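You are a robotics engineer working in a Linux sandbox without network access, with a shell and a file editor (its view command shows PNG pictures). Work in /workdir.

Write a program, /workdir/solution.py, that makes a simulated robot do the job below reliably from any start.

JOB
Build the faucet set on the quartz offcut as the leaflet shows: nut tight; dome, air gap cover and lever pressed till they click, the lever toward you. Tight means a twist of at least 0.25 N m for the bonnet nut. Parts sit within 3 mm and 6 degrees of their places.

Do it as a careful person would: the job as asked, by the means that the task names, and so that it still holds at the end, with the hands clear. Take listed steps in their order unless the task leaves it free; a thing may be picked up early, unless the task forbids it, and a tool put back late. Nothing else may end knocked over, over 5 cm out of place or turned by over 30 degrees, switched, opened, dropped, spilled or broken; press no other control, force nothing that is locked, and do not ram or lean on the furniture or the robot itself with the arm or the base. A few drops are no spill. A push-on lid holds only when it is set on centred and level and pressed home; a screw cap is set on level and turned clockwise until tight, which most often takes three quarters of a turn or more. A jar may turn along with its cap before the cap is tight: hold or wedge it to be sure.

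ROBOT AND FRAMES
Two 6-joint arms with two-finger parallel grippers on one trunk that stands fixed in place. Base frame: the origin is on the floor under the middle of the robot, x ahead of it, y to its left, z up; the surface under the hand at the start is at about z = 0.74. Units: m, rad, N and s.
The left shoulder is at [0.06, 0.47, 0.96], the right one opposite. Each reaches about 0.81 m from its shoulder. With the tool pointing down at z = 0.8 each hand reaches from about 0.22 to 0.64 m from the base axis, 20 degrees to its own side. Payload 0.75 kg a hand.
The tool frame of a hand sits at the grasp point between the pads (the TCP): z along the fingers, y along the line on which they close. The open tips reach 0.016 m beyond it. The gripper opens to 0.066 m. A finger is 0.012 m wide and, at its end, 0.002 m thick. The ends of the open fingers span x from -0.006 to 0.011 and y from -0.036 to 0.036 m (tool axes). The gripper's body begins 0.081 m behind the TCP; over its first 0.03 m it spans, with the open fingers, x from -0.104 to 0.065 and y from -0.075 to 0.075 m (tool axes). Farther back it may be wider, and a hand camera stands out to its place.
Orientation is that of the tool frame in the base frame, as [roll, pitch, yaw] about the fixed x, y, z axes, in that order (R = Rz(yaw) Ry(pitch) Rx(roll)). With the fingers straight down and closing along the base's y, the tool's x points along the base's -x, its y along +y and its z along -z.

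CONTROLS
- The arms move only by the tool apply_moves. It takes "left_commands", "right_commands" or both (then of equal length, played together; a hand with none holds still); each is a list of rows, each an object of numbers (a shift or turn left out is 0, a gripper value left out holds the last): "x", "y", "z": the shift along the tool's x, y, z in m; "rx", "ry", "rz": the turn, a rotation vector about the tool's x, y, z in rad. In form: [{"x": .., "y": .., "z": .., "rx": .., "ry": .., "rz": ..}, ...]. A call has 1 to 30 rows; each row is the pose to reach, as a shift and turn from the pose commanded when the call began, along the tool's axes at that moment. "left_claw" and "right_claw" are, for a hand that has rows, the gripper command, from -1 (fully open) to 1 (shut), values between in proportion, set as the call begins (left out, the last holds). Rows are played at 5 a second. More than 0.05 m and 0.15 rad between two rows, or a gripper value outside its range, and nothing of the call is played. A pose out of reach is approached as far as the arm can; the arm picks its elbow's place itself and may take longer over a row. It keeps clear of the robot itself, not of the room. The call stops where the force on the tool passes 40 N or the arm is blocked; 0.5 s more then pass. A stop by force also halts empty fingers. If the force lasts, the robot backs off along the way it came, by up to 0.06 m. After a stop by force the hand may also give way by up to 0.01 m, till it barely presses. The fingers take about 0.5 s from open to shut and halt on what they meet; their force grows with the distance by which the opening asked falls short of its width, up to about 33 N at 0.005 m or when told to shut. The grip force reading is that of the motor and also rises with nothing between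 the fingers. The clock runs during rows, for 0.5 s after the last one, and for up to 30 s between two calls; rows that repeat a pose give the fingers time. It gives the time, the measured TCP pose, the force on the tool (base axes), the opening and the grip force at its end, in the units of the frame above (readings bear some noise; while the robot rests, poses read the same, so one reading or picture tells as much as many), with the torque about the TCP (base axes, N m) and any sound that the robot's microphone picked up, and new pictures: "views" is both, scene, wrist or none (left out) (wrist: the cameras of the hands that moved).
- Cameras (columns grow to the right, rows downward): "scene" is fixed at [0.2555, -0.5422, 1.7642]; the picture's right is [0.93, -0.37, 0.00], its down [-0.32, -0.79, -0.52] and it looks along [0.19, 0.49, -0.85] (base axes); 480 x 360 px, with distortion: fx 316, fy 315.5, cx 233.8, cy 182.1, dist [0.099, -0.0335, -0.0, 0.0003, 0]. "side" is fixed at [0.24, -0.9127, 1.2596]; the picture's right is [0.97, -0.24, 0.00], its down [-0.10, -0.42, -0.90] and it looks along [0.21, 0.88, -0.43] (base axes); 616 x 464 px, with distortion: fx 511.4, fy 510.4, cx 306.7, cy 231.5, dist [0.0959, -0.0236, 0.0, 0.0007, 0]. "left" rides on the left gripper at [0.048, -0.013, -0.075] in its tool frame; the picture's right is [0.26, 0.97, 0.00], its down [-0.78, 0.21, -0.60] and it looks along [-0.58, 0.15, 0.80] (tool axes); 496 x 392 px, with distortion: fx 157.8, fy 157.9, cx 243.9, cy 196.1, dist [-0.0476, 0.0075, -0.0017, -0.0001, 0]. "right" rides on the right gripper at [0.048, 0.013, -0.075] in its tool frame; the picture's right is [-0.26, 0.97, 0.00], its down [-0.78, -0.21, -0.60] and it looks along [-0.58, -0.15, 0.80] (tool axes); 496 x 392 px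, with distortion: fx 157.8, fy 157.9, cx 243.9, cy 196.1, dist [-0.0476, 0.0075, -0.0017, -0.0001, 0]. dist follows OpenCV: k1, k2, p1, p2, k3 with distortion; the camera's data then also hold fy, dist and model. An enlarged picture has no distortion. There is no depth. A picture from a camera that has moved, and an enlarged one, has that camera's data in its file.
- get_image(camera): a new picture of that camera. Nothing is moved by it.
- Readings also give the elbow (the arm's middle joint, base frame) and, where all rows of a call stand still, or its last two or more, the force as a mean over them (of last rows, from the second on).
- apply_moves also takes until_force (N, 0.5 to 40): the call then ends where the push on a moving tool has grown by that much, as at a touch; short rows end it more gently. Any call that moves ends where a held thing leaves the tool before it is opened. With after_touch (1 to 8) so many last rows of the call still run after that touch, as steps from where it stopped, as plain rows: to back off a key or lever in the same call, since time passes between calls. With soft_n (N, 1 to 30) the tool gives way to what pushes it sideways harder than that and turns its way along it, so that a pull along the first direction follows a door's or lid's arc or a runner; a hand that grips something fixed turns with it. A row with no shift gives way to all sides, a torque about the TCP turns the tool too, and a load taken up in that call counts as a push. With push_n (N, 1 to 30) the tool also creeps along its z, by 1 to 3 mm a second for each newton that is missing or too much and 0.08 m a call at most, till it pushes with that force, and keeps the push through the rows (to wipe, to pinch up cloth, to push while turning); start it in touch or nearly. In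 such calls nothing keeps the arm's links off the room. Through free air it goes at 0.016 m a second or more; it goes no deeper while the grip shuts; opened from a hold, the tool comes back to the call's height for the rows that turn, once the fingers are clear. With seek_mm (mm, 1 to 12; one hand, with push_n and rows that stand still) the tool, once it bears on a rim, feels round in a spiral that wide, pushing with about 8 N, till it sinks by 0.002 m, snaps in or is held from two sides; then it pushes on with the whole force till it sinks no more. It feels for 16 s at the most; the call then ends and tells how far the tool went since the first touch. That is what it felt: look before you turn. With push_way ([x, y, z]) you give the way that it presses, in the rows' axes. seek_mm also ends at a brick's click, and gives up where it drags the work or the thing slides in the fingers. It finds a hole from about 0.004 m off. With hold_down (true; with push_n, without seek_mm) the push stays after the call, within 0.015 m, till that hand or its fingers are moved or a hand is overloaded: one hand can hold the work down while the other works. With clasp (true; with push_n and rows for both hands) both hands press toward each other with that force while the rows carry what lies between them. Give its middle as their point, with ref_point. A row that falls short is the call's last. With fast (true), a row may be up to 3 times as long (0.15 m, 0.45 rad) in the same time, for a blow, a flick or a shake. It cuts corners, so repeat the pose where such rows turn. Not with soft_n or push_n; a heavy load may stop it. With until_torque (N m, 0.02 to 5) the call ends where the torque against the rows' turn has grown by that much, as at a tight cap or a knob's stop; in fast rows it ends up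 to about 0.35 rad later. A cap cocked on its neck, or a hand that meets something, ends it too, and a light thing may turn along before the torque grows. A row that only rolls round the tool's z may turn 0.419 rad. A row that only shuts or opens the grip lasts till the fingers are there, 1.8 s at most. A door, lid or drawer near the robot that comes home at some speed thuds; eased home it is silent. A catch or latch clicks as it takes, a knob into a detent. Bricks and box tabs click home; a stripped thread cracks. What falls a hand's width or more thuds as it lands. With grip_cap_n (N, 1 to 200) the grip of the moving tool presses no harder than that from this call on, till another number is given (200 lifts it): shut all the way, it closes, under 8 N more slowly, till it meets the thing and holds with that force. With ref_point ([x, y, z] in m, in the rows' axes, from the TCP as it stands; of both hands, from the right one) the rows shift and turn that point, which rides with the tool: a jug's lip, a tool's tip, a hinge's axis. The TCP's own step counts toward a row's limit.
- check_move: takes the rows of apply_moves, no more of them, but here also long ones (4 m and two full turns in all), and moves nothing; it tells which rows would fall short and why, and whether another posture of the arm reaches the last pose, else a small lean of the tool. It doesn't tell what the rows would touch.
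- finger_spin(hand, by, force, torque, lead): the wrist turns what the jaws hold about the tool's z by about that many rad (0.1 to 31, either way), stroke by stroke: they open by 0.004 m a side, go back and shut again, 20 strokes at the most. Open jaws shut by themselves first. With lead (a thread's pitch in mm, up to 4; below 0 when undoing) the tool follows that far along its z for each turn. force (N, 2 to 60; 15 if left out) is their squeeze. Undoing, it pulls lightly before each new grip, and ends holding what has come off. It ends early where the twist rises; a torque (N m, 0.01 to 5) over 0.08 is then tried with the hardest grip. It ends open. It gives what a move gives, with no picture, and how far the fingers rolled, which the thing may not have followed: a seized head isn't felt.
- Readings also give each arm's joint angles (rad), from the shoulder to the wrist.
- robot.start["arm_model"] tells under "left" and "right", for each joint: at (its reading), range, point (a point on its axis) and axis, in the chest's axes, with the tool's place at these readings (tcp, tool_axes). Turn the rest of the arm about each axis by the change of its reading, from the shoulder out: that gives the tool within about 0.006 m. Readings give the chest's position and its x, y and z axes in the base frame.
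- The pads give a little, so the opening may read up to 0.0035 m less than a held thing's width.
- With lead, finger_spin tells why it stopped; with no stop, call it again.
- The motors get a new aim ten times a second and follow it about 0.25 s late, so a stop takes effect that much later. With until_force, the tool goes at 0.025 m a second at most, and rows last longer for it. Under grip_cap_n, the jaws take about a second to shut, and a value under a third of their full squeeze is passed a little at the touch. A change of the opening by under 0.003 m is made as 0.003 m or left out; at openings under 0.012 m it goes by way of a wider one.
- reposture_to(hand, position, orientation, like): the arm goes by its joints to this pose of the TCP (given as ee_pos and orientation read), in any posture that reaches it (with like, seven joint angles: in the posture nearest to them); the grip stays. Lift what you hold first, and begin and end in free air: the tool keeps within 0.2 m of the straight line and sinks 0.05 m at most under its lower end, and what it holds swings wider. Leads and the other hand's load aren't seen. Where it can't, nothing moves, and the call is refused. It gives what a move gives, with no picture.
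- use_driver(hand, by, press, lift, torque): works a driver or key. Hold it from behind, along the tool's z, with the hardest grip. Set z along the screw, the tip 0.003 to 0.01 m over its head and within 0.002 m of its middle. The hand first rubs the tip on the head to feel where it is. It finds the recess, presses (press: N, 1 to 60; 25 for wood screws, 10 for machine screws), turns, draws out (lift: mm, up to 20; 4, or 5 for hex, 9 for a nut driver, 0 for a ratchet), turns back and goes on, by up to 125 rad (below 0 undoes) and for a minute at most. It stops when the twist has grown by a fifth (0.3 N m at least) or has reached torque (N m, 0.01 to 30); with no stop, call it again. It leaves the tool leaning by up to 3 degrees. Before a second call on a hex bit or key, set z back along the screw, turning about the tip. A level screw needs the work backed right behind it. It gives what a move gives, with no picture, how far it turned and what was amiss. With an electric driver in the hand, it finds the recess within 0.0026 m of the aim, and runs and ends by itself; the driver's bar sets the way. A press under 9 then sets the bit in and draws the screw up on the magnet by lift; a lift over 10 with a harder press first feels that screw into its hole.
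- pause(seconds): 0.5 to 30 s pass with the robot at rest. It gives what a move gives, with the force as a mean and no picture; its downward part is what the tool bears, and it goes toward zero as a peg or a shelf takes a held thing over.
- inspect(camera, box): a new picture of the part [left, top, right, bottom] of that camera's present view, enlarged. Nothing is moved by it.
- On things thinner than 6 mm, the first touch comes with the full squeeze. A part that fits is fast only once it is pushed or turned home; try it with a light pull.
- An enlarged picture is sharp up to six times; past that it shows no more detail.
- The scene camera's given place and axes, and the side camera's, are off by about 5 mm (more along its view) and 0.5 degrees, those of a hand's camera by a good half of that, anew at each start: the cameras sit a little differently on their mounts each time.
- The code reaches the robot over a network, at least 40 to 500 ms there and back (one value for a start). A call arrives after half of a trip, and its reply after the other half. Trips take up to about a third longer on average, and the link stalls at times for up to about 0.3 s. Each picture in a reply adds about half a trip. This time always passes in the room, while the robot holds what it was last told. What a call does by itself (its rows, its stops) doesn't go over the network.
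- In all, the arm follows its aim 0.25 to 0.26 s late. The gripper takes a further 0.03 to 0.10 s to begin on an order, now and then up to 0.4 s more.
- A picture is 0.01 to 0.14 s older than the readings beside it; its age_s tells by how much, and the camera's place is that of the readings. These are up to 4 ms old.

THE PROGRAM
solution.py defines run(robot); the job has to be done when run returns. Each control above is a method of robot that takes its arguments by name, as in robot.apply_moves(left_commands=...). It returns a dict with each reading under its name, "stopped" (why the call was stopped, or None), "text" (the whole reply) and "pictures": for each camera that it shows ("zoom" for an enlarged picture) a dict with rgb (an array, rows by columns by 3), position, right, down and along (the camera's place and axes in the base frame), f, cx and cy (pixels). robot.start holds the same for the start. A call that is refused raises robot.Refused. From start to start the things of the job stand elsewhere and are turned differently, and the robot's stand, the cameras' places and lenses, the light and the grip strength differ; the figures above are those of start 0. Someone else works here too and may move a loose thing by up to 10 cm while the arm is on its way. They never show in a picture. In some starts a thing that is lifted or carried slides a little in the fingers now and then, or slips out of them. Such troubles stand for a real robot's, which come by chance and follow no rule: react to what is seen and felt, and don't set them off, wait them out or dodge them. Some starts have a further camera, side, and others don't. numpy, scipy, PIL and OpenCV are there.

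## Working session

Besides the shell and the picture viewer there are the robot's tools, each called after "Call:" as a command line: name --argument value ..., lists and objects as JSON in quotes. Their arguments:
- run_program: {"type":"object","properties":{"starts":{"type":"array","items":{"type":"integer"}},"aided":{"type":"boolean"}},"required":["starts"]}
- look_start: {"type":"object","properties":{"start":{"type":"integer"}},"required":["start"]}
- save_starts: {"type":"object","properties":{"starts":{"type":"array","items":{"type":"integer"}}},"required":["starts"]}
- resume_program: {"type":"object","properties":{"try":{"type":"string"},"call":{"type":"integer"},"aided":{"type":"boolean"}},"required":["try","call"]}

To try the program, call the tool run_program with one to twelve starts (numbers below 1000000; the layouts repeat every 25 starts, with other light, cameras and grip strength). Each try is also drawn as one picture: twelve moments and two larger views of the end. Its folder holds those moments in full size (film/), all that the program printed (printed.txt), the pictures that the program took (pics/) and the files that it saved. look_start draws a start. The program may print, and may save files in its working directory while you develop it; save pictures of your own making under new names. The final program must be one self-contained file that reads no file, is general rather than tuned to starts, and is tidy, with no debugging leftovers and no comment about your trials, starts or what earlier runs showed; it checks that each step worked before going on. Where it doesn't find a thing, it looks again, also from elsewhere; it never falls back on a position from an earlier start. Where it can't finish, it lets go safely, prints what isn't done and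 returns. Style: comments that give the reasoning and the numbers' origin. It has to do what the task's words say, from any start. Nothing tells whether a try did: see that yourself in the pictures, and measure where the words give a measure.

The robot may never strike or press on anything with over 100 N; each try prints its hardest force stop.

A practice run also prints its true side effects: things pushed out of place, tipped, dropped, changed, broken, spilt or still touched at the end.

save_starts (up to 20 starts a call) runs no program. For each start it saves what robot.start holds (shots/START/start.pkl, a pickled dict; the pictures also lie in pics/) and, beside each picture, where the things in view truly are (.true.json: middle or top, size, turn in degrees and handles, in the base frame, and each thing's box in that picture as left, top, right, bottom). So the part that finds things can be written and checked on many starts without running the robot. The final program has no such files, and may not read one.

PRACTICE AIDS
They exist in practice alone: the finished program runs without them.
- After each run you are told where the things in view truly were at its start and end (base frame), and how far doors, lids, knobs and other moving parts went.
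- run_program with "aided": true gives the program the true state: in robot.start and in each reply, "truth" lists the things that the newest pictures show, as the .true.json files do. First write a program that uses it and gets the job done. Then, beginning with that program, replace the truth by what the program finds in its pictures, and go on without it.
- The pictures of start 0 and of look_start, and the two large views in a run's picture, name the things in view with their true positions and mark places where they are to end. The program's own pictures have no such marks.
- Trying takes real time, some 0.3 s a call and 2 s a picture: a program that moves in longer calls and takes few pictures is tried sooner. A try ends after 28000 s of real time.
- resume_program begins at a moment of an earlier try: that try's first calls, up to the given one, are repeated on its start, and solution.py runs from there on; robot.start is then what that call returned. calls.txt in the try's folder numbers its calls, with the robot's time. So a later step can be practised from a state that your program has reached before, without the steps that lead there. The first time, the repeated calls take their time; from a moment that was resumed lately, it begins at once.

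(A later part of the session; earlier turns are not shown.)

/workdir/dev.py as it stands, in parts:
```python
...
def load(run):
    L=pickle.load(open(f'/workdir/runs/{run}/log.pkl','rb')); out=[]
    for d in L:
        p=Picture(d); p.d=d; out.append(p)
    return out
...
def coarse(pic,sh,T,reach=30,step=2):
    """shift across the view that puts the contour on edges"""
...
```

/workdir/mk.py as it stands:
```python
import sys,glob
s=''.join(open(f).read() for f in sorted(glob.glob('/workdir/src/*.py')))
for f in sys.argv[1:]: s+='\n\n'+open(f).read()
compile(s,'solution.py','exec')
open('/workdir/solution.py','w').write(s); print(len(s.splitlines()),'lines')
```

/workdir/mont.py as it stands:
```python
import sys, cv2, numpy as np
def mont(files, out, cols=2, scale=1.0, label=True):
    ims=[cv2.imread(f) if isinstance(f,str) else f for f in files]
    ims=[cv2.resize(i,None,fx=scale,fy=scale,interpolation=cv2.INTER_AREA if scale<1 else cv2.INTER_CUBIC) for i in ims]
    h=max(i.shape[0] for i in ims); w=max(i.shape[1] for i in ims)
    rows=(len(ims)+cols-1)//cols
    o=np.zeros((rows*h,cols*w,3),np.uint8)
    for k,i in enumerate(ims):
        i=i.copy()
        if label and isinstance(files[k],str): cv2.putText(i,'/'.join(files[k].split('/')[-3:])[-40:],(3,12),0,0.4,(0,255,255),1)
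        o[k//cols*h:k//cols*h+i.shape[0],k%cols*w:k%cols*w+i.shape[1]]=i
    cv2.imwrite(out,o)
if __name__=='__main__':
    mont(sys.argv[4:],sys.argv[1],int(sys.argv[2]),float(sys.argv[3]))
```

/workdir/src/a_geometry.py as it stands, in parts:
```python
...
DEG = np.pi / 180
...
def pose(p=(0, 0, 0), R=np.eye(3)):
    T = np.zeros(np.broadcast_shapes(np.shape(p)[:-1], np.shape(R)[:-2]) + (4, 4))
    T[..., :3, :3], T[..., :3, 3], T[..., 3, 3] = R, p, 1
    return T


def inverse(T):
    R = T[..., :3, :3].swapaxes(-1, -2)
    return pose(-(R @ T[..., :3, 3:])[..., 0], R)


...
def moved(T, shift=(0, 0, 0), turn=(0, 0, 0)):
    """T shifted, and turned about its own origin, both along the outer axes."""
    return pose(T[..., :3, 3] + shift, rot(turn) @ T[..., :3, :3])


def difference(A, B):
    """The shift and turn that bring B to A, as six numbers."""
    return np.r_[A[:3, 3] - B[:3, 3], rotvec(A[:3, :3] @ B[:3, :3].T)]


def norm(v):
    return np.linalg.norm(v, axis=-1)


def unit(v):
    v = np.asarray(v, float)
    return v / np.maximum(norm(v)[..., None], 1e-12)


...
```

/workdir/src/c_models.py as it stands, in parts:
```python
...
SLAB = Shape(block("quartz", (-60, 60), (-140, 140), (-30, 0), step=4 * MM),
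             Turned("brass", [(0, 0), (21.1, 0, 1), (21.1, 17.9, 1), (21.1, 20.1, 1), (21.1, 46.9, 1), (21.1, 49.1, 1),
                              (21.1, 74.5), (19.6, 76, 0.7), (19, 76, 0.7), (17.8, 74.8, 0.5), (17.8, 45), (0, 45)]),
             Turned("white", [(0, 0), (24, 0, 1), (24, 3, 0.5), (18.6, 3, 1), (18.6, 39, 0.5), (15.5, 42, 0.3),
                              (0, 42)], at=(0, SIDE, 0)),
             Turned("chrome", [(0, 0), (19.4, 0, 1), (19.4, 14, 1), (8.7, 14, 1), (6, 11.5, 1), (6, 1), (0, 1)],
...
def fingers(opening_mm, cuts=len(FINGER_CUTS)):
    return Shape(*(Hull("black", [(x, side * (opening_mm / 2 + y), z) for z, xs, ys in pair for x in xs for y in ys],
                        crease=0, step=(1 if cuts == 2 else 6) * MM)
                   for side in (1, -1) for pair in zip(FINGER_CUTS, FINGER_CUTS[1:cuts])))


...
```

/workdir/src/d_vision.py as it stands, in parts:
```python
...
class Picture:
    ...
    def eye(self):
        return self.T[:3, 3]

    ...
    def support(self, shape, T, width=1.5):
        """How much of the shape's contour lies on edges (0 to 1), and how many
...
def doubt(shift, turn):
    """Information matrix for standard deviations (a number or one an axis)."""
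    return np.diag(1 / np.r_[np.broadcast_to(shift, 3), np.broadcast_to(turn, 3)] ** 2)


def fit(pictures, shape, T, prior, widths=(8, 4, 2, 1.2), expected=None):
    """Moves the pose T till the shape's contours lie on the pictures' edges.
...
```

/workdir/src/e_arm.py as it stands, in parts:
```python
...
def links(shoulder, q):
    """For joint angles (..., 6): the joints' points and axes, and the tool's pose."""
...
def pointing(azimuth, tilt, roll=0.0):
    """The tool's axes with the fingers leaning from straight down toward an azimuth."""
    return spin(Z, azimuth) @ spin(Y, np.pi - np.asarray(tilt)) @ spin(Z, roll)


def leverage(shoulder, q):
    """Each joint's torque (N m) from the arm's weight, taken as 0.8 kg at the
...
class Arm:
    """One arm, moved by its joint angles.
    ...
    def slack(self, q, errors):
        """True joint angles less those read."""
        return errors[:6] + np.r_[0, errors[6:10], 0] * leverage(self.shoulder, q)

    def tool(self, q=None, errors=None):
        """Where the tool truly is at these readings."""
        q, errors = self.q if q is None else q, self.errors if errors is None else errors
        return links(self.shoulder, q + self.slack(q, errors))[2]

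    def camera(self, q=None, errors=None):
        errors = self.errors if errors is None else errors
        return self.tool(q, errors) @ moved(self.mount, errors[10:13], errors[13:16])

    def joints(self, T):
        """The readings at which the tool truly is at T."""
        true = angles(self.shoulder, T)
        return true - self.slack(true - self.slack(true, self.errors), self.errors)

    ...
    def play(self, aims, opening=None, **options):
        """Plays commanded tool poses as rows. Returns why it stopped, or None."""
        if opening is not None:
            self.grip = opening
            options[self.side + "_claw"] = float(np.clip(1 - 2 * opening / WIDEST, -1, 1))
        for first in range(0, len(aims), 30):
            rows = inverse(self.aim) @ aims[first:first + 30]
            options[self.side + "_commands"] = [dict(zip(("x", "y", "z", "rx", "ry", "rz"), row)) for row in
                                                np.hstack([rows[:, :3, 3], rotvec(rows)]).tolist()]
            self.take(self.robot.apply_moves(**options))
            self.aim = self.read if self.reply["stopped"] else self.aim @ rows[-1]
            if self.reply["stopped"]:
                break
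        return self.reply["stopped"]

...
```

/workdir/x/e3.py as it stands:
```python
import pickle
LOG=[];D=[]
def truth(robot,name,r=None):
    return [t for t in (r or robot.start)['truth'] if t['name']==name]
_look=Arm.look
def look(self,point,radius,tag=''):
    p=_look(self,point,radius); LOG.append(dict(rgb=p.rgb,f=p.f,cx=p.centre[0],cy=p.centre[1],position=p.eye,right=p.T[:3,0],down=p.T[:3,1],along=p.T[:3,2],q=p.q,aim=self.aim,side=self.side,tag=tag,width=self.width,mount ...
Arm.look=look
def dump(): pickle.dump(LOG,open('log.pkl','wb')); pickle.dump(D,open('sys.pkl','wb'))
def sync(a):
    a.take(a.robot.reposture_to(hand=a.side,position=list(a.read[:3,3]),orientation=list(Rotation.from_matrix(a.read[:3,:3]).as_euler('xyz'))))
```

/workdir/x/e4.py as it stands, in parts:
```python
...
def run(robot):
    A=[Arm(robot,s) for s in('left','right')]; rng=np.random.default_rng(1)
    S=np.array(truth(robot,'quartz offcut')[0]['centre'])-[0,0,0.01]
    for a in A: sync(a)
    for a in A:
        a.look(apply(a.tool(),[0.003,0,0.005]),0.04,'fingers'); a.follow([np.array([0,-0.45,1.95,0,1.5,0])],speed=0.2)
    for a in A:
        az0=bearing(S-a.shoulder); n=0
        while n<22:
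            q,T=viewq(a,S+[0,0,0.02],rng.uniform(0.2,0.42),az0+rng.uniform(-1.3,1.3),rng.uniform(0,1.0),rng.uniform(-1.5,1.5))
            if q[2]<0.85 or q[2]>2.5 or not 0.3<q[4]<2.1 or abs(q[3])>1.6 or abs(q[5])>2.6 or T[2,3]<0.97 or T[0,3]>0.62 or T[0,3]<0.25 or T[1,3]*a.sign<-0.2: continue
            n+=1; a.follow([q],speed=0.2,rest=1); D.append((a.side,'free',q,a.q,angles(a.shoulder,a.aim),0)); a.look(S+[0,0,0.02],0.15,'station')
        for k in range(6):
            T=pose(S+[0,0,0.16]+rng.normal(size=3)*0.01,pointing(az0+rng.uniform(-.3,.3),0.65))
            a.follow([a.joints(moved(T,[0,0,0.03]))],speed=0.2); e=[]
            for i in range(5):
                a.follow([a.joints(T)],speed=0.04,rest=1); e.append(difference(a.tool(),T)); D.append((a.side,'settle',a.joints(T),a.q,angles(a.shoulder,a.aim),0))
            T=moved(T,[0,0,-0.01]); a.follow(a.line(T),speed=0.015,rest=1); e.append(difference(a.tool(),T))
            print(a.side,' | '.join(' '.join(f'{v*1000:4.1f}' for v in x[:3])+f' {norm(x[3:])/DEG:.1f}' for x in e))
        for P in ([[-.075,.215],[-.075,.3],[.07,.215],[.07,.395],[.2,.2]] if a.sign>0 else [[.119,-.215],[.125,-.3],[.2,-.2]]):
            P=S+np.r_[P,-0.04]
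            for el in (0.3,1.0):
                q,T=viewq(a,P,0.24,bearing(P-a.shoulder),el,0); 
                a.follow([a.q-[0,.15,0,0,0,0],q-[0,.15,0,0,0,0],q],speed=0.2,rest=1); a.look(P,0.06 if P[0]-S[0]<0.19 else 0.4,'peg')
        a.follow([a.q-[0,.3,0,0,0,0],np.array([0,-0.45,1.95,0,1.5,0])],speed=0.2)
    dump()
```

Call:
run_program --starts '[0,1,6]' --aided true

```text
start 0: the program crashed; ended at 113 s after 77 calls; force stops 0; side effects: none; picture: runs/010_start0/film.png
truly, at the start (base frame, m): base ring middle [0.45, 0.2, 0.764], turned -90.0 degrees; bearing ring middle [0.45, 0.285, 0.762], turned -90.0 degrees; swivel spout middle [0.651, 0.36, 0.773], turned 129.0 degrees; bearing ring middle [0.45, 0.37, 0.762], turned -90.0 degrees; faucet cartridge middle [0.378, -0.137, 0.788], turned -14.0 degrees; soap pump middle [0.575, -0.282, 0.762], turned -133.0 degrees; bonnet nut middle [0.39, -0.292, 0.764], turned -85.0 degrees; dome cover middle [0.378, -0.388, 0.759], turned 113.0 degrees; faucet lever middle [0.605, -0.23, 0.775], turned -90.0 degrees; air gap cover middle [0.687, -0.33, 0.778], turned -166.0 degrees; quartz offcut middle [0.525, -0.015, 0.817], turned -90.0 degrees; faucet kit board middle [0.535, -0.015, 0.769], turned -90.0 degrees
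truly, at the end (base frame, m): base ring middle [0.45, 0.2, 0.764], turned -90.0 degrees; bearing ring middle [0.45, 0.285, 0.762], turned -90.0 degrees; swivel spout middle [0.651, 0.36, 0.773], turned 129.0 degrees; bearing ring middle [0.45, 0.37, 0.762], turned -90.0 degrees; faucet cartridge middle [0.378, -0.137, 0.788], turned -14.0 degrees; soap pump middle [0.575, -0.282, 0.762], turned -133.0 degrees; bonnet nut middle [0.39, -0.292, 0.764], turned -85.0 degrees; dome cover middle [0.378, -0.388, 0.759], turned 113.0 degrees; faucet lever middle [0.605, -0.23, 0.775], turned -90.0 degrees; air gap cover middle [0.687, -0.33, 0.778], turned -166.0 degrees; quartz offcut middle [0.525, -0.015, 0.817], turned -90.0 degrees; faucet kit board middle [0.535, -0.015, 0.769], turned -90.0 degrees; faucet leaflet middle [0.805, -0.04, 0.873], turned -90.0 degrees; purple t-shirt middle [0.487, -0.608, 0.784], its own corners (two of the hem, then the upper outer ends) [[0.495, -0.702, 0.743], [0.469, -0.598, 0.742], [0.616, -0.689, 0.752], [0.428, -0.677, 0.741]], the middle of its top edge [0.519, -0.498, 0.745], 12% lying open
left -0.2  0.4 -4.4 0.4 | -1.7 -1.1  1.3 0.3 |  1.6 -0.3  2.9 0.7 |  0.3  0.8 -2.0 0.4 |  0.0  0.6 -2.1 0.4 | -1.4 -0.0 -1.0 0.5
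left -0.7 -0.1  2.7 0.3 | -0.4 -0.1 -1.1 0.3 |  0.1  0.4 -1.3 0.4 | -0.4 -0.7 -0.7 0.3 | -0.1  0.5 -0.1 0.2 |  0.2  1.0  2.1 0.3
left -0.1  0.3  5.5 0.2 | -0.1  0.8 -3.3 0.2 | -0.6  1.7 -4.2 0.6 |  0.7 -0.9  1.0 0.3 | -0.6  1.4 -1.5 0.5 | -0.8  0.4 -4.0 0.5
Traceback (most recent call last):
  File "solution.py", line 679, in run
    a.follow([a.joints(T)],speed=0.04,rest=1); e.append(difference(a.tool(),T)); D.append((a.side,'settle',a.joints(T),a.q,angles(a.shoulder,a.aim),0))
    ~~~~~~~~^^^^^^^^^^^^^^^^^^^^^^^^^^^^^^^^^
  File "solution.py", line 610, in follow
    return self.play(links(self.shoulder, np.array(path + [aim] * rest))[2], **options)
           ~~~~~~~~~^^^^^^^^^^^^^^^^^^^^^^^^^^^^^^^^^^^^^^^^^^^^^^^^^^^^^^^^^^^^^^^^^^^
  File "solution.py", line 581, in play
    self.take(self.robot.apply_moves(**options))
              ~~~~~~~~~~~~~~~~~~~~~~^^^^^^^^^^^
Refused: row 1 steps farther than a row can; nothing moved

start 1: the program crashed; ended at 118 s after 79 calls; force stops 0; side effects: none; picture: runs/010_start1/film.png
truly, at the start (base frame, m): base ring middle [0.5, 0.1, 0.764], turned -90.0 degrees; bearing ring middle [0.5, 0.185, 0.762], turned -90.0 degrees; swivel spout middle [0.647, 0.219, 0.778], turned 154.0 degrees; bearing ring middle [0.5, 0.27, 0.762], turned -90.0 degrees; faucet cartridge middle [0.439, -0.181, 0.788], turned 9.0 degrees; soap pump middle [0.618, -0.388, 0.762], turned 37.0 degrees; bonnet nut middle [0.45, -0.379, 0.764], turned -164.0 degrees; dome cover middle [0.419, -0.462, 0.757], turned -103.0 degrees; faucet lever middle [0.63, -0.317, 0.77], turned 76.0 degrees; air gap cover middle [0.698, -0.498, 0.778], turned 113.0 degrees; quartz offcut middle [0.575, -0.115, 0.817], turned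 -90.0 degrees; faucet kit board middle [0.585, -0.115, 0.769], turned -90.0 degrees
truly, at the end (base frame, m): base ring middle [0.5, 0.1, 0.764], turned -90.0 degrees; bearing ring middle [0.5, 0.185, 0.762], turned -90.0 degrees; swivel spout middle [0.647, 0.219, 0.778], turned 154.0 degrees; bearing ring middle [0.5, 0.27, 0.762], turned -90.0 degrees; faucet cartridge middle [0.439, -0.181, 0.788], turned 9.0 degrees; soap pump middle [0.618, -0.388, 0.762], turned 37.0 degrees; bonnet nut middle [0.45, -0.379, 0.764], turned -164.0 degrees; dome cover middle [0.419, -0.462, 0.757], turned -103.0 degrees; faucet lever middle [0.63, -0.317, 0.77], turned 76.0 degrees; air gap cover middle [0.698, -0.498, 0.778], turned 113.0 degrees; quartz offcut middle [0.575, -0.115, 0.817], turned -90.0 degrees; faucet kit board middle [0.585, -0.115, 0.769], turned -90.0 degrees; faucet leaflet middle [0.858, -0.13, 0.873], turned -89.0 degrees; purple t-shirt middle [0.537, -0.708, 0.784], its own corners (two of the hem, then the upper outer ends) [[0.545, -0.802, 0.743], [0.519, -0.698, 0.742], [0.666, -0.789, 0.752], [0.478, -0.777, 0.741]], the middle of its top edge [0.569, -0.598, 0.745], 12% lying open
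left -46.1 55.2 -20.7 0.2 | -45.5 57.7 -39.0 1.9 | -45.1 55.8 -32.4 0.8 | -44.9 55.8 -31.3 0.7 | -46.4 55.9 -22.0 0.5 | -42.9 53.6 -29.7 0.5
left -47.6 62.0 -16.6 0.9 | -48.0 59.7 -23.0 1.2 | -46.3 59.3 -29.5 1.3 | -46.7 57.8 -32.9 1.1 | -47.7 59.7 -38.4 1.8 | -44.2 57.2 -3.0 0.9
left -48.8 53.1 -32.9 1.8 | -47.0 53.4 -35.3 1.5 | -45.8 53.3 -25.8 0.8 | -46.5 53.4 -35.9 1.3 | -47.5 55.1 -30.0 1.7 | -43.3 49.9 -1.2 1.5
left -48.9 63.1 -19.0 1.1 | -48.3 59.3 -20.2 0.4 | -48.4 58.6 -21.7 0.6 | -47.3 59.5 -19.5 0.6 | -47.1 59.9 -26.8 0.9 | -43.8 58.5 -20.2 0.8
Traceback (most recent call last):
  File "solution.py", line 677, in run
    a.follow([a.joints(moved(T,[0,0,0.03]))],speed=0.2); e=[]
    ~~~~~~~~^^^^^^^^^^^^^^^^^^^^^^^^^^^^^^^^^^^^^^^^^^^
  File "solution.py", line 610, in follow
    return self.play(links(self.shoulder, np.array(path + [aim] * rest))[2], **options)
           ~~~~~~~~~^^^^^^^^^^^^^^^^^^^^^^^^^^^^^^^^^^^^^^^^^^^^^^^^^^^^^^^^^^^^^^^^^^^
  File "solution.py", line 581, in play
    self.take(self.robot.apply_moves(**options))
              ~~~~~~~~~~~~~~~~~~~~~~^^^^^^^^^^^
Refused: row 1 steps farther than a row can; nothing moved

start 6: the program crashed; ended at 126 s after 79 calls; force stops 0; side effects: none; picture: runs/010_start6/film.png
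truly, at the start (base frame, m): base ring middle [0.45, 0.25, 0.764], turned -90.0 degrees; bearing ring middle [0.45, 0.335, 0.762], turned -90.0 degrees; swivel spout middle [0.595, 0.333, 0.795], turned 180.0 degrees; bearing ring middle [0.45, 0.42, 0.762], turned -90.0 degrees; faucet cartridge middle [0.277, -0.177, 0.759], turned 102.0 degrees; soap pump middle [0.649, -0.378, 0.761], turned 156.0 degrees; bonnet nut middle [0.416, -0.108, 0.764], turned 61.0 degrees; dome cover middle [0.477, -0.327, 0.759], turned 87.0 degrees; faucet lever middle [0.605, -0.179, 0.77], turned 93.0 degrees; air gap cover middle [0.561, -0.355, 0.778], turned 8.0 degrees; quartz offcut middle [0.525, 0.035, 0.817], turned -90.0 degrees; faucet kit board middle [0.535, 0.035, 0.769], turned -90.0 degrees
truly, at the end (base frame, m): base ring middle [0.45, 0.25, 0.764], turned -90.0 degrees; bearing ring middle [0.45, 0.335, 0.762], turned -90.0 degrees; swivel spout middle [0.595, 0.333, 0.795], turned 180.0 degrees; bearing ring middle [0.45, 0.42, 0.762], turned -90.0 degrees; faucet cartridge middle [0.277, -0.177, 0.759], turned 102.0 degrees; soap pump middle [0.649, -0.378, 0.761], turned 156.0 degrees; bonnet nut middle [0.416, -0.108, 0.764], turned 61.0 degrees; dome cover middle [0.477, -0.327, 0.759], turned 87.0 degrees; faucet lever middle [0.605, -0.179, 0.77], turned 93.0 degrees; air gap cover middle [0.561, -0.355, 0.778], turned 8.0 degrees; quartz offcut middle [0.525, 0.035, 0.817], turned -90.0 degrees; faucet kit board middle [0.535, 0.035, 0.769], turned -90.0 degrees; faucet leaflet middle [0.805, 0.01, 0.873], turned -90.0 degrees; purple t-shirt middle [0.487, -0.558, 0.784], its own corners (two of the hem, then the upper outer ends) [[0.495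, -0.652, 0.743], [0.469, -0.548, 0.742], [0.616, -0.639, 0.752], [0.428, -0.627, 0.741]], the middle of its top edge [0.519, -0.448, 0.745], 12% lying open
left  0.1  1.2 -3.1 0.6 | -1.2 -1.3 -2.8 0.6 |  0.5  0.9  0.1 0.5 | -0.6 -0.5 -0.0 0.2 | -0.6 -0.2 -0.5 0.2 |  0.1  1.2 -1.5 0.2
left  0.8  1.7 -1.8 0.4 |  1.1 -1.0  2.4 0.4 |  0.1  0.9 -2.5 0.2 | -0.6  0.7 -2.1 0.2 |  0.3 -1.0  3.0 0.1 | -1.0 -0.4 -1.5 0.5
left -0.4  0.9 -4.1 0.2 |  0.1  1.0 -2.2 0.5 | -1.0 -0.1 -3.1 0.5 |  0.4 -1.1 -1.0 0.2 | -1.1  0.5 -0.2 0.3 | -2.7  1.0 -6.7 1.0
left -0.1  0.7 -0.8 0.3 | -1.3 -1.0 -2.8 0.4 |  0.8  1.5 -1.8 1.0 | -1.2 -0.5 -1.5 0.3 |  2.6  4.1  0.0 3.2 | -4.4 -1.7 -7.0 1.0
Traceback (most recent call last):
  File "solution.py", line 677, in run
    a.follow([a.joints(moved(T,[0,0,0.03]))],speed=0.2); e=[]
    ~~~~~~~~^^^^^^^^^^^^^^^^^^^^^^^^^^^^^^^^^^^^^^^^^^^
  File "solution.py", line 610, in follow
    return self.play(links(self.shoulder, np.array(path + [aim] * rest))[2], **options)
           ~~~~~~~~~^^^^^^^^^^^^^^^^^^^^^^^^^^^^^^^^^^^^^^^^^^^^^^^^^^^^^^^^^^^^^^^^^^^
  File "solution.py", line 581, in play
    self.take(self.robot.apply_moves(**options))
              ~~~~~~~~~~~~~~~~~~~~~~^^^^^^^^^^^
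Refused: row 1 steps farther than a row can; nothing moved
```

```bash
cd /workdir; python3 - <<'E'
s=open('src/e_arm.py').read()
s=s.replace("""            rows = inverse(self.aim) @ aims[first:first + 30]
""","""            batch = aims[first:first + 30]
            rows = inverse(self.aim) @ batch
""").replace("else self.aim @ rows[-1]","else batch[-1]")
open('src/e_arm.py','w').write(s)
s=open('x/e4.py').read()
s=s.replace("for k in range(6):\n            T=pose(S+[0,0,0.16]+rng.normal(size=3)*0.01,pointing(az0+rng.uniform(-.3,.3),0.65))","for k in range(3):\n            T=pose(S+[0,0,0.125]+rng.normal(size=3)*0.005,pointing(az0+rng.uniform(-.3,.3),0.65))\n            if a.joints(T)[2]<0.8: continue").replace("n<22","n<18")
open('x/e4.py','w').write(s)
E
python3 mk.py x/e3.py x/e4.py
```

```text
690 lines
```

Call:
run_program --starts '[0,1]' --aided true

```text
start 0: the program ran to its end; ended at 323 s after 164 calls; force stops 0; side effects: none; picture: runs/011_start0/film.png
truly, at the start (base frame, m): base ring middle [0.45, 0.2, 0.764], turned -90.0 degrees; bearing ring middle [0.45, 0.285, 0.762], turned -90.0 degrees; swivel spout middle [0.651, 0.36, 0.773], turned 129.0 degrees; bearing ring middle [0.45, 0.37, 0.762], turned -90.0 degrees; faucet cartridge middle [0.378, -0.137, 0.788], turned -14.0 degrees; soap pump middle [0.575, -0.282, 0.762], turned -133.0 degrees; bonnet nut middle [0.39, -0.292, 0.764], turned -85.0 degrees; dome cover middle [0.378, -0.388, 0.759], turned 113.0 degrees; faucet lever middle [0.605, -0.23, 0.775], turned -90.0 degrees; air gap cover middle [0.687, -0.33, 0.778], turned -166.0 degrees; quartz offcut middle [0.525, -0.015, 0.817], turned -90.0 degrees; faucet kit board middle [0.535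, -0.015, 0.769], turned -90.0 degrees
truly, at the end (base frame, m): base ring middle [0.45, 0.2, 0.764], turned -90.0 degrees; bearing ring middle [0.45, 0.285, 0.762], turned -90.0 degrees; swivel spout middle [0.651, 0.356, 0.773], turned 127.0 degrees; bearing ring middle [0.45, 0.37, 0.762], turned -90.0 degrees; faucet cartridge middle [0.378, -0.137, 0.788], turned -14.0 degrees; soap pump middle [0.575, -0.282, 0.762], turned -133.0 degrees; bonnet nut middle [0.39, -0.292, 0.764], turned -85.0 degrees; dome cover middle [0.378, -0.388, 0.759], turned 113.0 degrees; faucet lever middle [0.605, -0.23, 0.775], turned -90.0 degrees; air gap cover middle [0.687, -0.33, 0.778], turned -166.0 degrees; purple t-shirt middle [0.487, -0.608, 0.784], its own corners (two of the hem, then the upper outer ends) [[0.495, -0.702, 0.743], [0.469, -0.598, 0.742], [0.616, -0.689, 0.752], [0.428, -0.677, 0.741]], the middle of its top edge [0.519, -0.498, 0.745], 12% lying open; polishing cloth middle [0.499, 0.525, 0.766], its own corners [[0.557, 0.601, 0.744], [0.515, 0.505, 0.742], [0.404, 0.599, 0.744], [0.6, 0.477, 0.751]], 21% lying open
left  0.1  2.1 -3.4 0.6 | -0.9  1.3 -3.4 0.6 |  0.8 -0.7  1.9 0.3 | -0.9  1.4 -3.4 0.3 | -2.5 -0.1 -2.3 0.5 | -1.0  0.4 -2.8 0.2
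left -1.5 -0.1 -3.5 0.4 | -1.5 -0.3 -2.3 0.6 | -0.9  0.2 -0.8 0.4 |  1.4 -0.8  1.1 0.8 | -1.4  0.8 -1.1 0.6 | -0.7  2.1 -4.0 0.6
left  0.0  0.9 -2.4 0.3 | -0.5 -1.3 -1.0 0.3 | -1.0  0.8 -0.4 0.5 | -1.4 -0.5 -0.6 0.5 | -0.7  1.0 -0.5 0.3 | -0.2  1.4 -2.6 0.3
right -0.1 -1.1 -2.7 0.2 | -0.9 -1.3 -4.2 0.6 |  1.0  0.4  0.9 0.3 | -0.0  0.5 -0.1 0.3 | -0.9 -0.3  0.7 0.6 | -0.0 -1.0 -0.5 0.3
right -1.6  0.2 -1.1 0.3 | -1.2 -1.4 -5.5 0.9 |  1.3  1.2  1.0 0.4 |  1.1 -1.8 -0.2 0.4 | -0.1 -1.4 -0.1 0.2 | -0.9 -0.8 -4.3 0.4
right  0.4 -1.3 -0.6 0.5 |  1.4  0.7 -0.4 0.4 | -1.4  1.0 -2.9 0.6 |  0.4 -0.4 -0.2 0.4 | -0.4 -0.1 -0.1 0.3 | -1.0 -0.1 -1.5 0.2

start 1: the program ran to its end; ended at 267 s after 141 calls; force stops 0; side effects: none; picture: runs/011_start1/film.png
truly, at the start (base frame, m): base ring middle [0.5, 0.1, 0.764], turned -90.0 degrees; bearing ring middle [0.5, 0.185, 0.762], turned -90.0 degrees; swivel spout middle [0.647, 0.219, 0.778], turned 154.0 degrees; bearing ring middle [0.5, 0.27, 0.762], turned -90.0 degrees; faucet cartridge middle [0.439, -0.181, 0.788], turned 9.0 degrees; soap pump middle [0.618, -0.388, 0.762], turned 37.0 degrees; bonnet nut middle [0.45, -0.379, 0.764], turned -164.0 degrees; dome cover middle [0.419, -0.462, 0.757], turned -103.0 degrees; faucet lever middle [0.63, -0.317, 0.77], turned 76.0 degrees; air gap cover middle [0.698, -0.498, 0.778], turned 113.0 degrees; quartz offcut middle [0.575, -0.115, 0.817], turned -90.0 degrees; faucet kit board middle [0.585, -0.115, 0.769], turned -90.0 degrees
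truly, at the end (base frame, m): base ring middle [0.5, 0.1, 0.764], turned -90.0 degrees; bearing ring middle [0.5, 0.185, 0.762], turned -90.0 degrees; swivel spout middle [0.645, 0.22, 0.778], turned 158.0 degrees; bearing ring middle [0.5, 0.27, 0.762], turned -90.0 degrees; faucet cartridge middle [0.439, -0.181, 0.788], turned 9.0 degrees; soap pump middle [0.618, -0.388, 0.762], turned 37.0 degrees; bonnet nut middle [0.45, -0.379, 0.764], turned -164.0 degrees; dome cover middle [0.419, -0.462, 0.757], turned -103.0 degrees; faucet lever middle [0.63, -0.317, 0.77], turned 76.0 degrees; air gap cover middle [0.698, -0.498, 0.778], turned 113.0 degrees; polishing cloth middle [0.549, 0.425, 0.766], its own corners [[0.607, 0.501, 0.744], [0.565, 0.405, 0.742], [0.454, 0.499, 0.744], [0.65, 0.377, 0.751]], 21% lying open; purple t-shirt middle [0.537, -0.708, 0.784], its own corners (two of the hem, then the upper outer ends) [[0.545, -0.802, 0.743], [0.519, -0.698, 0.742], [0.666, -0.789, 0.752], [0.478, -0.777, 0.741]], the middle of its top edge [0.569, -0.598, 0.745], 12% lying open
right -0.2 -1.4 -0.0 0.3 |  0.2 -0.1 -1.4 0.1 | -0.1  0.3  0.1 0.4 | -0.2  0.9 -0.6 0.3 | -0.2 -1.2 -0.7 0.4 | -1.1  0.4 -1.3 0.2
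right -2.0  1.7 -3.1 0.5 | -1.7  0.2 -1.7 0.4 |  0.0 -0.0  0.6 0.2 |  0.0  0.1 -1.6 0.3 | -0.9 -0.6 -1.1 0.2 |  0.0 -0.2 -1.8 0.3
right -0.8 -0.5 -0.8 0.3 |  0.9 -0.7 -0.6 0.2 |  0.8 -0.3 -1.1 0.2 | -0.6 -1.0 -0.9 0.5 | -0.5 -0.0 -0.7 0.3 | -1.6 -0.7 -2.5 0.4
```

```bash
ls -la --time-style=full-iso /workdir/runs/011*/{solution.py,log.pkl}
```

```text
-rw-r--r-- 1 agent agent 31231104 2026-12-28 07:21:49.288510055 +0000 /workdir/runs/011_start0/log.pkl
-rw-r--r-- 1 agent agent    34646 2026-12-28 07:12:10.634003409 +0000 /workdir/runs/011_start0/solution.py
-rw-r--r-- 1 agent agent 31231104 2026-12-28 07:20:27.000506584 +0000 /workdir/runs/011_start1/log.pkl
-rw-r--r-- 1 agent agent    34646 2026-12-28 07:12:10.438821399 +0000 /workdir/runs/011_start1/solution.py
```

```bash
cd /workdir; cat >> dev.py <<'E'
class FakeRobot:
    def __init__(s,n): s.start=pickle.load(open(f'/workdir/shots/{n}/start.pkl','rb'))
def things(n):
    T={}
    for f in glob.glob(f'/workdir/shots/{n}/pics/*.true.json'):
        for t in json.load(open(f))['things']: T[(t['name'],tuple(t['centre']))]=t
    return list(T.values())
E
cat > t7.py <<'E'
from dev import *
np.random.seed(0)
TIPS=fingers(66,2); TIPS.edges=TIPS.edges[TIPS.edges[:,2]>-0.017]
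SIG=np.r_[[.012]*3,[.04]*3,[.001,.002,.01,.01],[.003]*3,[.005]*3]
def solve(a,obs,S,x,sig=SIG,floor=(0.4e-3,0.002),cam=None):
    cam=cam or (lambda o,x:a.camera(o['q'],x))
    def res(x):
        out=[x/sig]
        for o in obs:
            if o['kind']=='f': d=difference(inverse(a.tool(o['q'],x[:16]))@a.camera(o['q'],x[:16])@o['L'],np.eye(4)); Rm=o['R0']
            else: C=cam(o,x); d=difference(C@o['L'],S)
            out.append(o['W']@d)
        return np.concatenate(out)
    for it in range(3):
        r=res(x); J=np.array([(res(x+1e-6*e)-r)/1e-6 for e in np.eye(len(x))]).T; x=x-np.linalg.solve(J.T@J,J.T@r)
    return x,np.linalg.inv(J.T@J),res(x)
def whiten(info,T,eye,floor=(0.3e-3,0.0015)):
    A=np.eye(6); d=T[:3,3]-eye; A[:3,3:]=-np.array([[0,-d[2],d[1]],[d[2],0,-d[0]],[-d[1],d[0],0]])
    C=np.linalg.inv(info)+A@np.linalg.inv(doubt(*floor))@A.T
    return np.linalg.cholesky(np.linalg.inv(C)).T
if __name__=='__main__':
  OUT={}
  for n in(0,1):
    L=load(f'011_start{n}'); rb=FakeRobot(n); S=pose(np.array([t for t in things(n) if t['name']=='quartz offcut'][0]['centre'])-[0,0,.01])
    for side in('left','right'):
        a=Arm(rb,side); obs=[]; x=np.zeros(16); t0=time.time()
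        for p in L:
            if p.d['side']!=side: continue
            q=p.d['q']
            if p.d['tag']=='fingers':
                p.T=a.mount; T,info=fit([p],TIPS,np.eye(4),doubt(.003,.005),(16,10,6,3,1.5)); print('tips',p.support(TIPS,T),difference(T,np.eye(4))*1000)
                obs.append(dict(kind='f',q=q,L=inverse(p.T)@T,R0=0,W=whiten(info,T,p.eye,(.5e-3,.003))))
            elif p.d['tag']=='station':
                p.T=a.camera(q,x); p.scene=[(fingers(66),a.tool(q,x))]; c=[]
                for k in range(8 if len(obs)<5 else 3):
                    e=np.random.multivariate_normal(x,P)*(k>0)+x*(k==0); G=p.T@inverse(a.camera(q,e))@S
                    c.append(fit([p],SLAB,coarse(p,SLAB,G,40 if len(obs)<5 else 12),doubt(.02,.08),(6,4,2,1.2)))
                sup=[p.support(SLAB,T)[0] for T,_ in c]; T,info=c[np.argmax(sup)]
                print(f'{max(sup):.2f}:{norm(difference(T,S)[:3])*1000:.1f}',end=' ')
                obs.append(dict(kind='s',q=q,L=inverse(p.T)@T,W=whiten(info,T,p.eye),way=p.d['way'],sup=max(sup)))
            else: continue
            x,P,r=solve(a,obs,S,x)
        print(); print(n,side,time.time()-t0,x[:6]/DEG,x[6:10]*1000,x[10:13]*1000,x[13:]/DEG); print('chi',norm(r[16:].reshape(-1,6)).round(1))
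        OUT[n,side]=(obs,x,S)
  pickle.dump(OUT,open('cal.pkl','wb'))
E
python3 t7.py
```

```text
tips (0.7065287031200015, 140) [ 1.471 -5.093 -1.836 -1.629  1.225  3.291]
0.50:16.4 0.47:4.1 0.51:5.7 0.52:1.3 0.48:3.6 0.48:3.7 0.50:1.1 0.49:1.8 0.49:0.6 0.51:0.5 0.46:0.9 0.44:1.0 0.45:2.1 0.48:1.1 0.46:1.1 0.49:3.0 0.50:1.0 0.48:0.6 
0 left 9.140711069107056 [-1.248 -1.974  0.789  1.408 -3.437 -4.695] [  1.717   2.01   19.518 -11.854] [0.497 5.168 1.08 ] [ 0.198 -0.104 -0.162]
chi [4.  1.2 3.2 6.9 5.  4.1 3.5 2.3 4.  4.3 3.  2.3 1.6 5.  4.7 5.5 4.3 3.6 4.5]
tips (0.7450375999525078, 146) [ 0.417  2.41   0.436 -2.879  0.162 -1.144]
0.40:11.3 0.43:1.3 0.44:1.4 0.43:0.2 0.44:0.8 0.44:0.5 0.45:0.6 0.41:0.3 0.40:0.8 0.45:0.7 0.42:0.2 0.42:0.3 0.45:0.7 0.44:0.4 0.45:0.3 0.47:0.5 0.44:0.4 0.40:0.6 
0 right 9.026700019836426 [-1.029 -0.641  0.305  2.585 -0.056 -1.086] [ 0.242  1.058  3.121 -1.41 ] [-0.854 -2.    -0.146] [0.049 0.054 0.021]
chi [1.2 1.6 1.1 1.4 0.9 1.9 1.  1.1 1.5 1.9 3.2 3.1 1.1 2.2 0.7 1.3 2.5 1.8 1.6]
tips (0.7288686381645801, 150) [-0.656 -0.913  2.701 -3.711  5.392  3.871]
0.43:18.5 0.43:7.1 0.45:2.1 0.44:3.2 0.45:4.7 0.45:1.5 0.43:2.4 0.43:1.6 0.44:1.1 0.49:2.4 0.43:2.6 0.43:2.5 0.44:1.4 0.44:1.7 0.45:1.3 0.41:1.5 0.44:2.2 0.43:3.4 
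1 left 8.770975828170776 [-2.02  -1.912  0.996  2.98  -4.645 -3.049] [ 1.029  4.562 17.66  -9.734] [ 3.271 -0.097 -4.309] [ 0.016 -0.665 -0.17 ]
chi [6.3 6.  5.2 5.2 3.3 4.2 4.1 3.6 2.8 7.1 4.7 3.6 5.4 6.4 7.2 6.4 3.9 5.  4.6]
tips (0.7464523427887395, 149) [-1.111  0.13   2.369  4.106  3.397 -6.745]
0.46:5.4 0.42:2.3 0.42:0.7 0.43:1.4 0.41:0.5 0.43:0.6 0.43:0.4 0.42:0.5 0.45:0.9 0.43:0.1 0.45:0.2 0.43:0.5 0.41:0.2 0.43:0.1 0.42:0.7 0.41:0.3 0.44:0.3 0.42:0.3 
1 right 8.686907052993774 [ 0.213  0.002 -0.129 -0.687 -0.216 -3.066] [ 0.088  0.715 -0.56  -1.581] [ 1.189  0.752 -1.936] [-0.162 -0.106  0.239]
chi [2.  1.2 0.9 2.2 1.7 0.8 0.7 1.  0.6 1.1 0.5 1.9 1.4 0.7 0.8 0.8 1.1 1.6 0.6]
```

```bash
cd /workdir; cat > t8.py <<'E'
from t7 import *
O=pickle.load(open('cal.pkl','rb'))
for (n,side),(obs,x,S) in O.items():
    a=Arm(FakeRobot(n),side)
    def test(name,feat,sg):
        def cam(o,x):
            q=o['q']; return links(a.shoulder,q+a.slack(q,x[:16])+feat(o,x[16:]))[2]@moved(a.mount,x[10:13],x[13:16])
        y,P,r=solve(a,obs,S,np.r_[x,np.zeros(len(sg))],np.r_[SIG,sg],cam=cam); print(n,side,name.ljust(6),round(r@r),y[16:]*1000,(y[6:10]*1000).round(1))
    test('none',lambda o,y:0,[])
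    test('way',lambda o,y:y*o['way'],[.005]*6)
    test('gain',lambda o,y:y*(o['q']-[0,0,1.5,0,1.2,0]),[.02]*6)
    test('sign',lambda o,y:np.r_[0,0,0,y,0]*np.tanh(leverage(a.shoulder,o['q'])/.05),[.01]*2)
    test('sincos',lambda o,y:y[:6]*np.sin(o['q'])+y[6:]*np.cos(o['q']),[.02]*12)
    def geo(name,f,sg):
        y,P,r=solve(a,obs,S,np.r_[x,np.zeros(len(sg))],np.r_[SIG,sg],cam=lambda o,x:f(o,x[16:],a.camera(o['q'],x[:16]))); print(n,side,name.ljust(6),round(r@r),y[16:]*1000,(y[6:10]*1000).round(1))
    geo('base',lambda o,y,C:moved(pose(a.shoulder),y[:3],y[3:])@pose(-a.shoulder)@C,[.01]*6)
    geo('focal',lambda o,y,C:C@pose([0,0,y[0]*o['L'][2,3]]),[.02])
E
python3 t8.py
```

```text
0 left none   351 [] [  1.7   2.   19.5 -11.9]
0 left way    344 [ 0.169 -0.034 -0.098  0.762  0.987  0.372] [  1.7   2.1  20.7 -11. ]
0 left gain   306 [ 6.68  14.762 -4.377  3.071 -1.925  1.327] [ -1.1   1.6  19.4 -13.2]
0 left sign   350 [-0.606 -3.188] [  1.7   2.1  21.2 -11.8]
0 left sincos 299 [  9.612   6.431   2.468   1.575 -10.647   0.531   0.218 -16.599   5.429  -2.588  -5.278   2.11 ] [ -0.6   1.6  18.1 -11.8]
0 left base   48 [-13.311   0.832  -1.243  -2.373   2.519  -2.704] [ 0.  -1.5  1.8 -2.9]
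0 left focal  338 [-6.23] [  1.6   1.8  18.  -12.2]
0 right none   65 [] [ 0.2  1.1  3.1 -1.4]
0 right way    63 [-0.385  0.109  0.17  -0.095 -0.083 -0.069] [ 0.2  1.4  2.9 -2.1]
0 right gain   64 [-0.788  1.56   0.556  1.621  1.154  0.511] [ 0.1  1.1  4.9 -0.6]
0 right sign   65 [ 0.497 -0.104] [ 0.2  1.   2.2 -0.9]
0 right sincos 60 [ 0.072  1.532  9.866  2.946 -2.134  2.012  0.29  -4.982 -0.004  0.38  -3.226  0.167] [-0.1  0.2  5.4 -0.7]
0 right base   38 [ 1.564 -2.698 -1.235  3.088 -1.117 -5.319] [ 0.2 -0.1  1.5 -0.9]
0 right focal  65 [1.651] [ 0.3  1.1  3.5 -1. ]
1 left none   553 [] [ 1.   4.6 17.7 -9.7]
1 left way    534 [-0.535  0.272 -0.809 -1.146 -0.021 -0.97 ] [ 0.5  4.5 17.2 -7.8]
1 left gain   496 [  5.975   4.888 -13.25   -2.992  -7.921   2.211] [ -1.5   2.6   7.  -16.6]
1 left sign   552 [-0.695 -4.728] [ 1.   4.6 19.7 -9.7]
1 left sincos 450 [  9.02  -10.13   -1.886 -10.25  -15.74    2.328  -0.058 -17.734  15.528 -15.605  -1.65    6.605] [ -0.8   2.8  -4.5 -18. ]
1 left base   88 [-14.935   3.367  -1.083   2.535  -2.6    -9.129] [-0.1 -1.1  1.6 -9.5]
1 left focal  513 [-11.719] [  0.8   3.8  14.3 -11.3]
1 right none   34 [] [ 0.1  0.7 -0.6 -1.6]
1 right way    33 [-0.097  0.026  0.044  0.149 -0.049  0.132] [ 0.1  0.8 -0.4 -1.7]
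1 right gain   31 [-0.105 -1.684 -2.508  2.185 -3.377  0.564] [ 0.   0.7  2.5 -4.7]
1 right sign   34 [-0.001 -0.001] [ 0.1  0.7 -0.6 -1.6]
1 right sincos 31 [-0.071 -2.11  -2.07   1.924  0.884  0.817  0.035  0.732  2.792 -0.632  5.353  0.106] [ 0.1  0.6  1.8 -4.7]
1 right base   28 [-1.277  0.894 -0.932  1.021 -1.699  0.561] [ 0.   0.4 -1.  -1.5]
1 right focal  34 [0.338] [ 0.1  0.7 -0.5 -1.5]
```

```bash
cd /workdir; cat > t8.py <<'E'
from t7 import *
O=pickle.load(open('cal.pkl','rb'))
for (n,side),(obs,x,S) in O.items():
    a=Arm(FakeRobot(n),side)
    def test(name,feat,sg,sig=SIG):
        def cam(o,x):
            q=o['q']; y=x[22:]; dq,dp,k=feat(o,y,*links(a.shoulder,q)[:2]); C=links(a.shoulder,q+a.slack(q,x[:16])+dq)[2]@moved(a.mount,x[10:13],x[13:16])
            return moved(pose(a.shoulder),x[16:19],x[19:22])@pose(dp-a.shoulder)@C@pose([0,0,k*o['L'][2,3]])
        y,P,r=solve(a,obs,S,np.r_[x,np.zeros(6+len(sg))],np.r_[sig,[.03]*6,sg],cam=cam); print(n,side,name.ljust(6),round(r@r),(y[22:]*1000).round(1),(y[6:10]*1000).round(1),(y[16:22]*1000).round(1),(y[:6]/DEG).round(1))
    test('none',lambda o,y,P,A:(0,0,0),[])
    s=SIG.copy(); s[6:10]=1e-5
    test('nosag',lambda o,y,P,A:(0,0,0),[],s)
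    test('way',lambda o,y,P,A:(y*o['way'],0,0),[.005]*6)
    test('gain',lambda o,y,P,A:(y*(o['q']-[0,0,1.5,0,1.2,0]),0,0),[.02]*6)
    test('len',lambda o,y,P,A:(0,y[0]*unit(P[2]-P[1])+y[1]*A[3]+y[2]*A[1]+y[3]*A[4],0),[.005]*4)
    test('focal',lambda o,y,P,A:(0,0,y[0]),[.02])
d=pickle.load(open('shots/0/start.pkl','rb'))
for side in('left','right'):
    a=Arm(FakeRobot(0),side); print(a.q,d[side+'_joint angles'])
E
python3 t8.py
```

```text
0 left none   46 [] [ 0.  -1.5  1.7 -2.9] [-13.4   0.8  -1.2  -2.3   2.7  -5.5] [-0.1  0.2 -0.2  1.3 -3.4 -3.7]
0 left nosag  49 [] [ 0. -0.  0. -0.] [-13.6   1.   -1.1  -0.7   3.9  -5.5] [-0.1  0.2 -0.7  1.2 -3.5 -3.7]
0 left way    43 [ 0.   0.1 -0.2  0.5 -0.4  0.3] [-0.1 -1.5  1.7 -2.7] [-13.5   1.1  -1.   -1.3   3.2  -5.6] [-0.1  0.3 -0.3  1.2 -3.4 -3.7]
0 left gain   45 [-2.4 -0.1 -0.3  0.7 -0.1 -0. ] [-0.1 -1.5  4.6 -1.4] [-13.8   1.1  -0.6  -3.8   1.5  -7.1] [-0.1  0.5 -0.3  1.3 -3.5 -3.7]
0 left len    42 [-0.2 -0.3  0.7 -0.8] [ 0.  -1.2  3.4 -2.4] [-13.8  -0.1  -1.1  -5.5   2.8  -4.7] [-0.   0.4 -0.3  1.3 -3.4 -3.6]
0 left focal  46 [-0.5] [ 0.  -1.5  1.3 -3. ] [-13.4   0.8  -1.3  -2.    3.   -5.5] [-0.1  0.2 -0.2  1.3 -3.4 -3.7]
0 right none   37 [] [ 0.2 -0.1  2.  -0.7] [  1.5  -2.6  -1.3   3.7  -1.5 -11.3] [-0.1 -0.4  0.4  2.5 -0.  -0.9]
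0 right nosag  38 [] [ 0. -0.  0. -0.] [  1.2  -3.   -1.    1.7   0.2 -11.3] [-0.1 -0.3  0.3  2.6 -0.  -0.9]
0 right way    34 [-0.4  0.1 -0.  -0.2 -0.1 -0.2] [ 0.1  0.1  1.2 -0.8] [  1.1  -2.7  -1.    3.7  -0.9 -11.6] [-0.1 -0.2  0.3  2.5 -0.1 -0.9]
0 right gain   36 [-2.4  0.3 -0.2  0.  -0.4 -0. ] [-0.1  0.1  2.7  0.7] [ 1.  -3.1 -0.6  4.4 -2.2 -9.8] [-0.1 -0.   0.3  2.5 -0.1 -0.9]
0 right len    36 [-0.2 -0.5  0.3  0.6] [ 0.1 -0.1  3.6  0.3] [  1.6  -1.9  -1.1   6.5  -1.2 -12.7] [-0.1 -0.2  0.4  2.5 -0.1 -1. ]
0 right focal  36 [2.] [ 0.2 -0.1  3.3  0.4] [  1.3  -2.7  -1.    4.9  -2.7 -11.4] [-0.1 -0.2  0.4  2.5 -0.  -0.9]
1 left none   84 [] [-0.1 -1.1  1.3 -9.6] [-14.9   3.5  -1.    2.8  -2.6 -19.4] [-0.2  0.4  0.1  2.8 -4.4 -2.4]
1 left nosag  98 [] [-0. -0.  0. -0.] [-15.4   3.4  -0.8   4.5  -0.3 -18.8] [-0.2  0.2 -0.3  2.7 -4.6 -2.3]
1 left way    73 [-0.6  0.1 -0.3 -1.   0.  -0.8] [-0.3 -0.9  2.6 -7.8] [-14.8   3.2  -1.3   0.6  -4.5 -19.1] [-0.2  0.6  0.1  2.7 -4.5 -2.4]
1 left gain   83 [-1.8 -1.4 -1.3 -1.8 -0.5 -0.5] [-0.1 -1.2  0.9 -7.8] [-14.9   3.7  -0.8   1.3  -4.3 -20.8] [-0.2  0.6  0.1  2.8 -4.5 -2.4]
1 left len    72 [-0.3 -0.8  1.8 -1.5] [ 0.1 -0.6  4.8 -6.7] [-15.1   1.4  -1.3  -2.9  -2.2 -18.9] [-0.2  0.4  0.1  2.9 -4.5 -2.3]
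1 left focal  82 [2.8] [-0.1 -1.1  3.1 -8.6] [-15.2   3.8  -0.8   1.   -4.5 -19.4] [-0.2  0.5  0.1  2.7 -4.5 -2.4]
1 right none   28 [] [ 0.   0.5 -0.8 -1.4] [-1.3  0.9 -0.9  1.2 -2.   1.2] [ 0.   0.2 -0.2 -0.7 -0.2 -3.2]
1 right nosag  28 [] [ 0.  0. -0. -0.] [-1.3  0.8 -0.9  1.8 -2.9  1.3] [ 0.   0.2 -0.1 -0.7 -0.2 -3.2]
1 right way    28 [-0.1  0.1  0.1  0.1 -0.1  0. ] [-0.1  0.5 -1.2 -1.5] [-1.4  0.8 -0.8  1.  -1.7  1.2] [ 0.   0.2 -0.2 -0.7 -0.2 -3.2]
1 right gain   26 [-1.3 -2.8 -2.   1.6 -2.9  0.3] [ 0.1  0.6  1.4 -3.8] [-1.5  0.7 -0.6  1.  -1.7  1.9] [ 0.   0.2 -0.2 -0.7 -0.3 -3.2]
1 right len    25 [ 0.1 -1.4  0.1 -0. ] [-0.3 -0.2  0.1 -0.6] [-0.6  1.1 -1.   1.  -2.5  1.4] [ 0.   0.5 -0.2 -0.7 -0.2 -3.1]
1 right focal  28 [1.3] [ 0.   0.5  0.2 -0.8] [-1.4  0.9 -0.8  1.9 -3.1  1.1] [ 0.   0.2 -0.2 -0.7 -0.2 -3.2]
[-0.919  0.353  1.25  -0.     1.561 -0.913] [0.92, 0.356, 0.0, 1.248, 0.0, 1.562, 0.913]
[0.893 0.23  1.428 0.001 1.504 0.889] [0.894, 0.232, 0.0, 1.428, 0.002, 1.504, 0.888]
```

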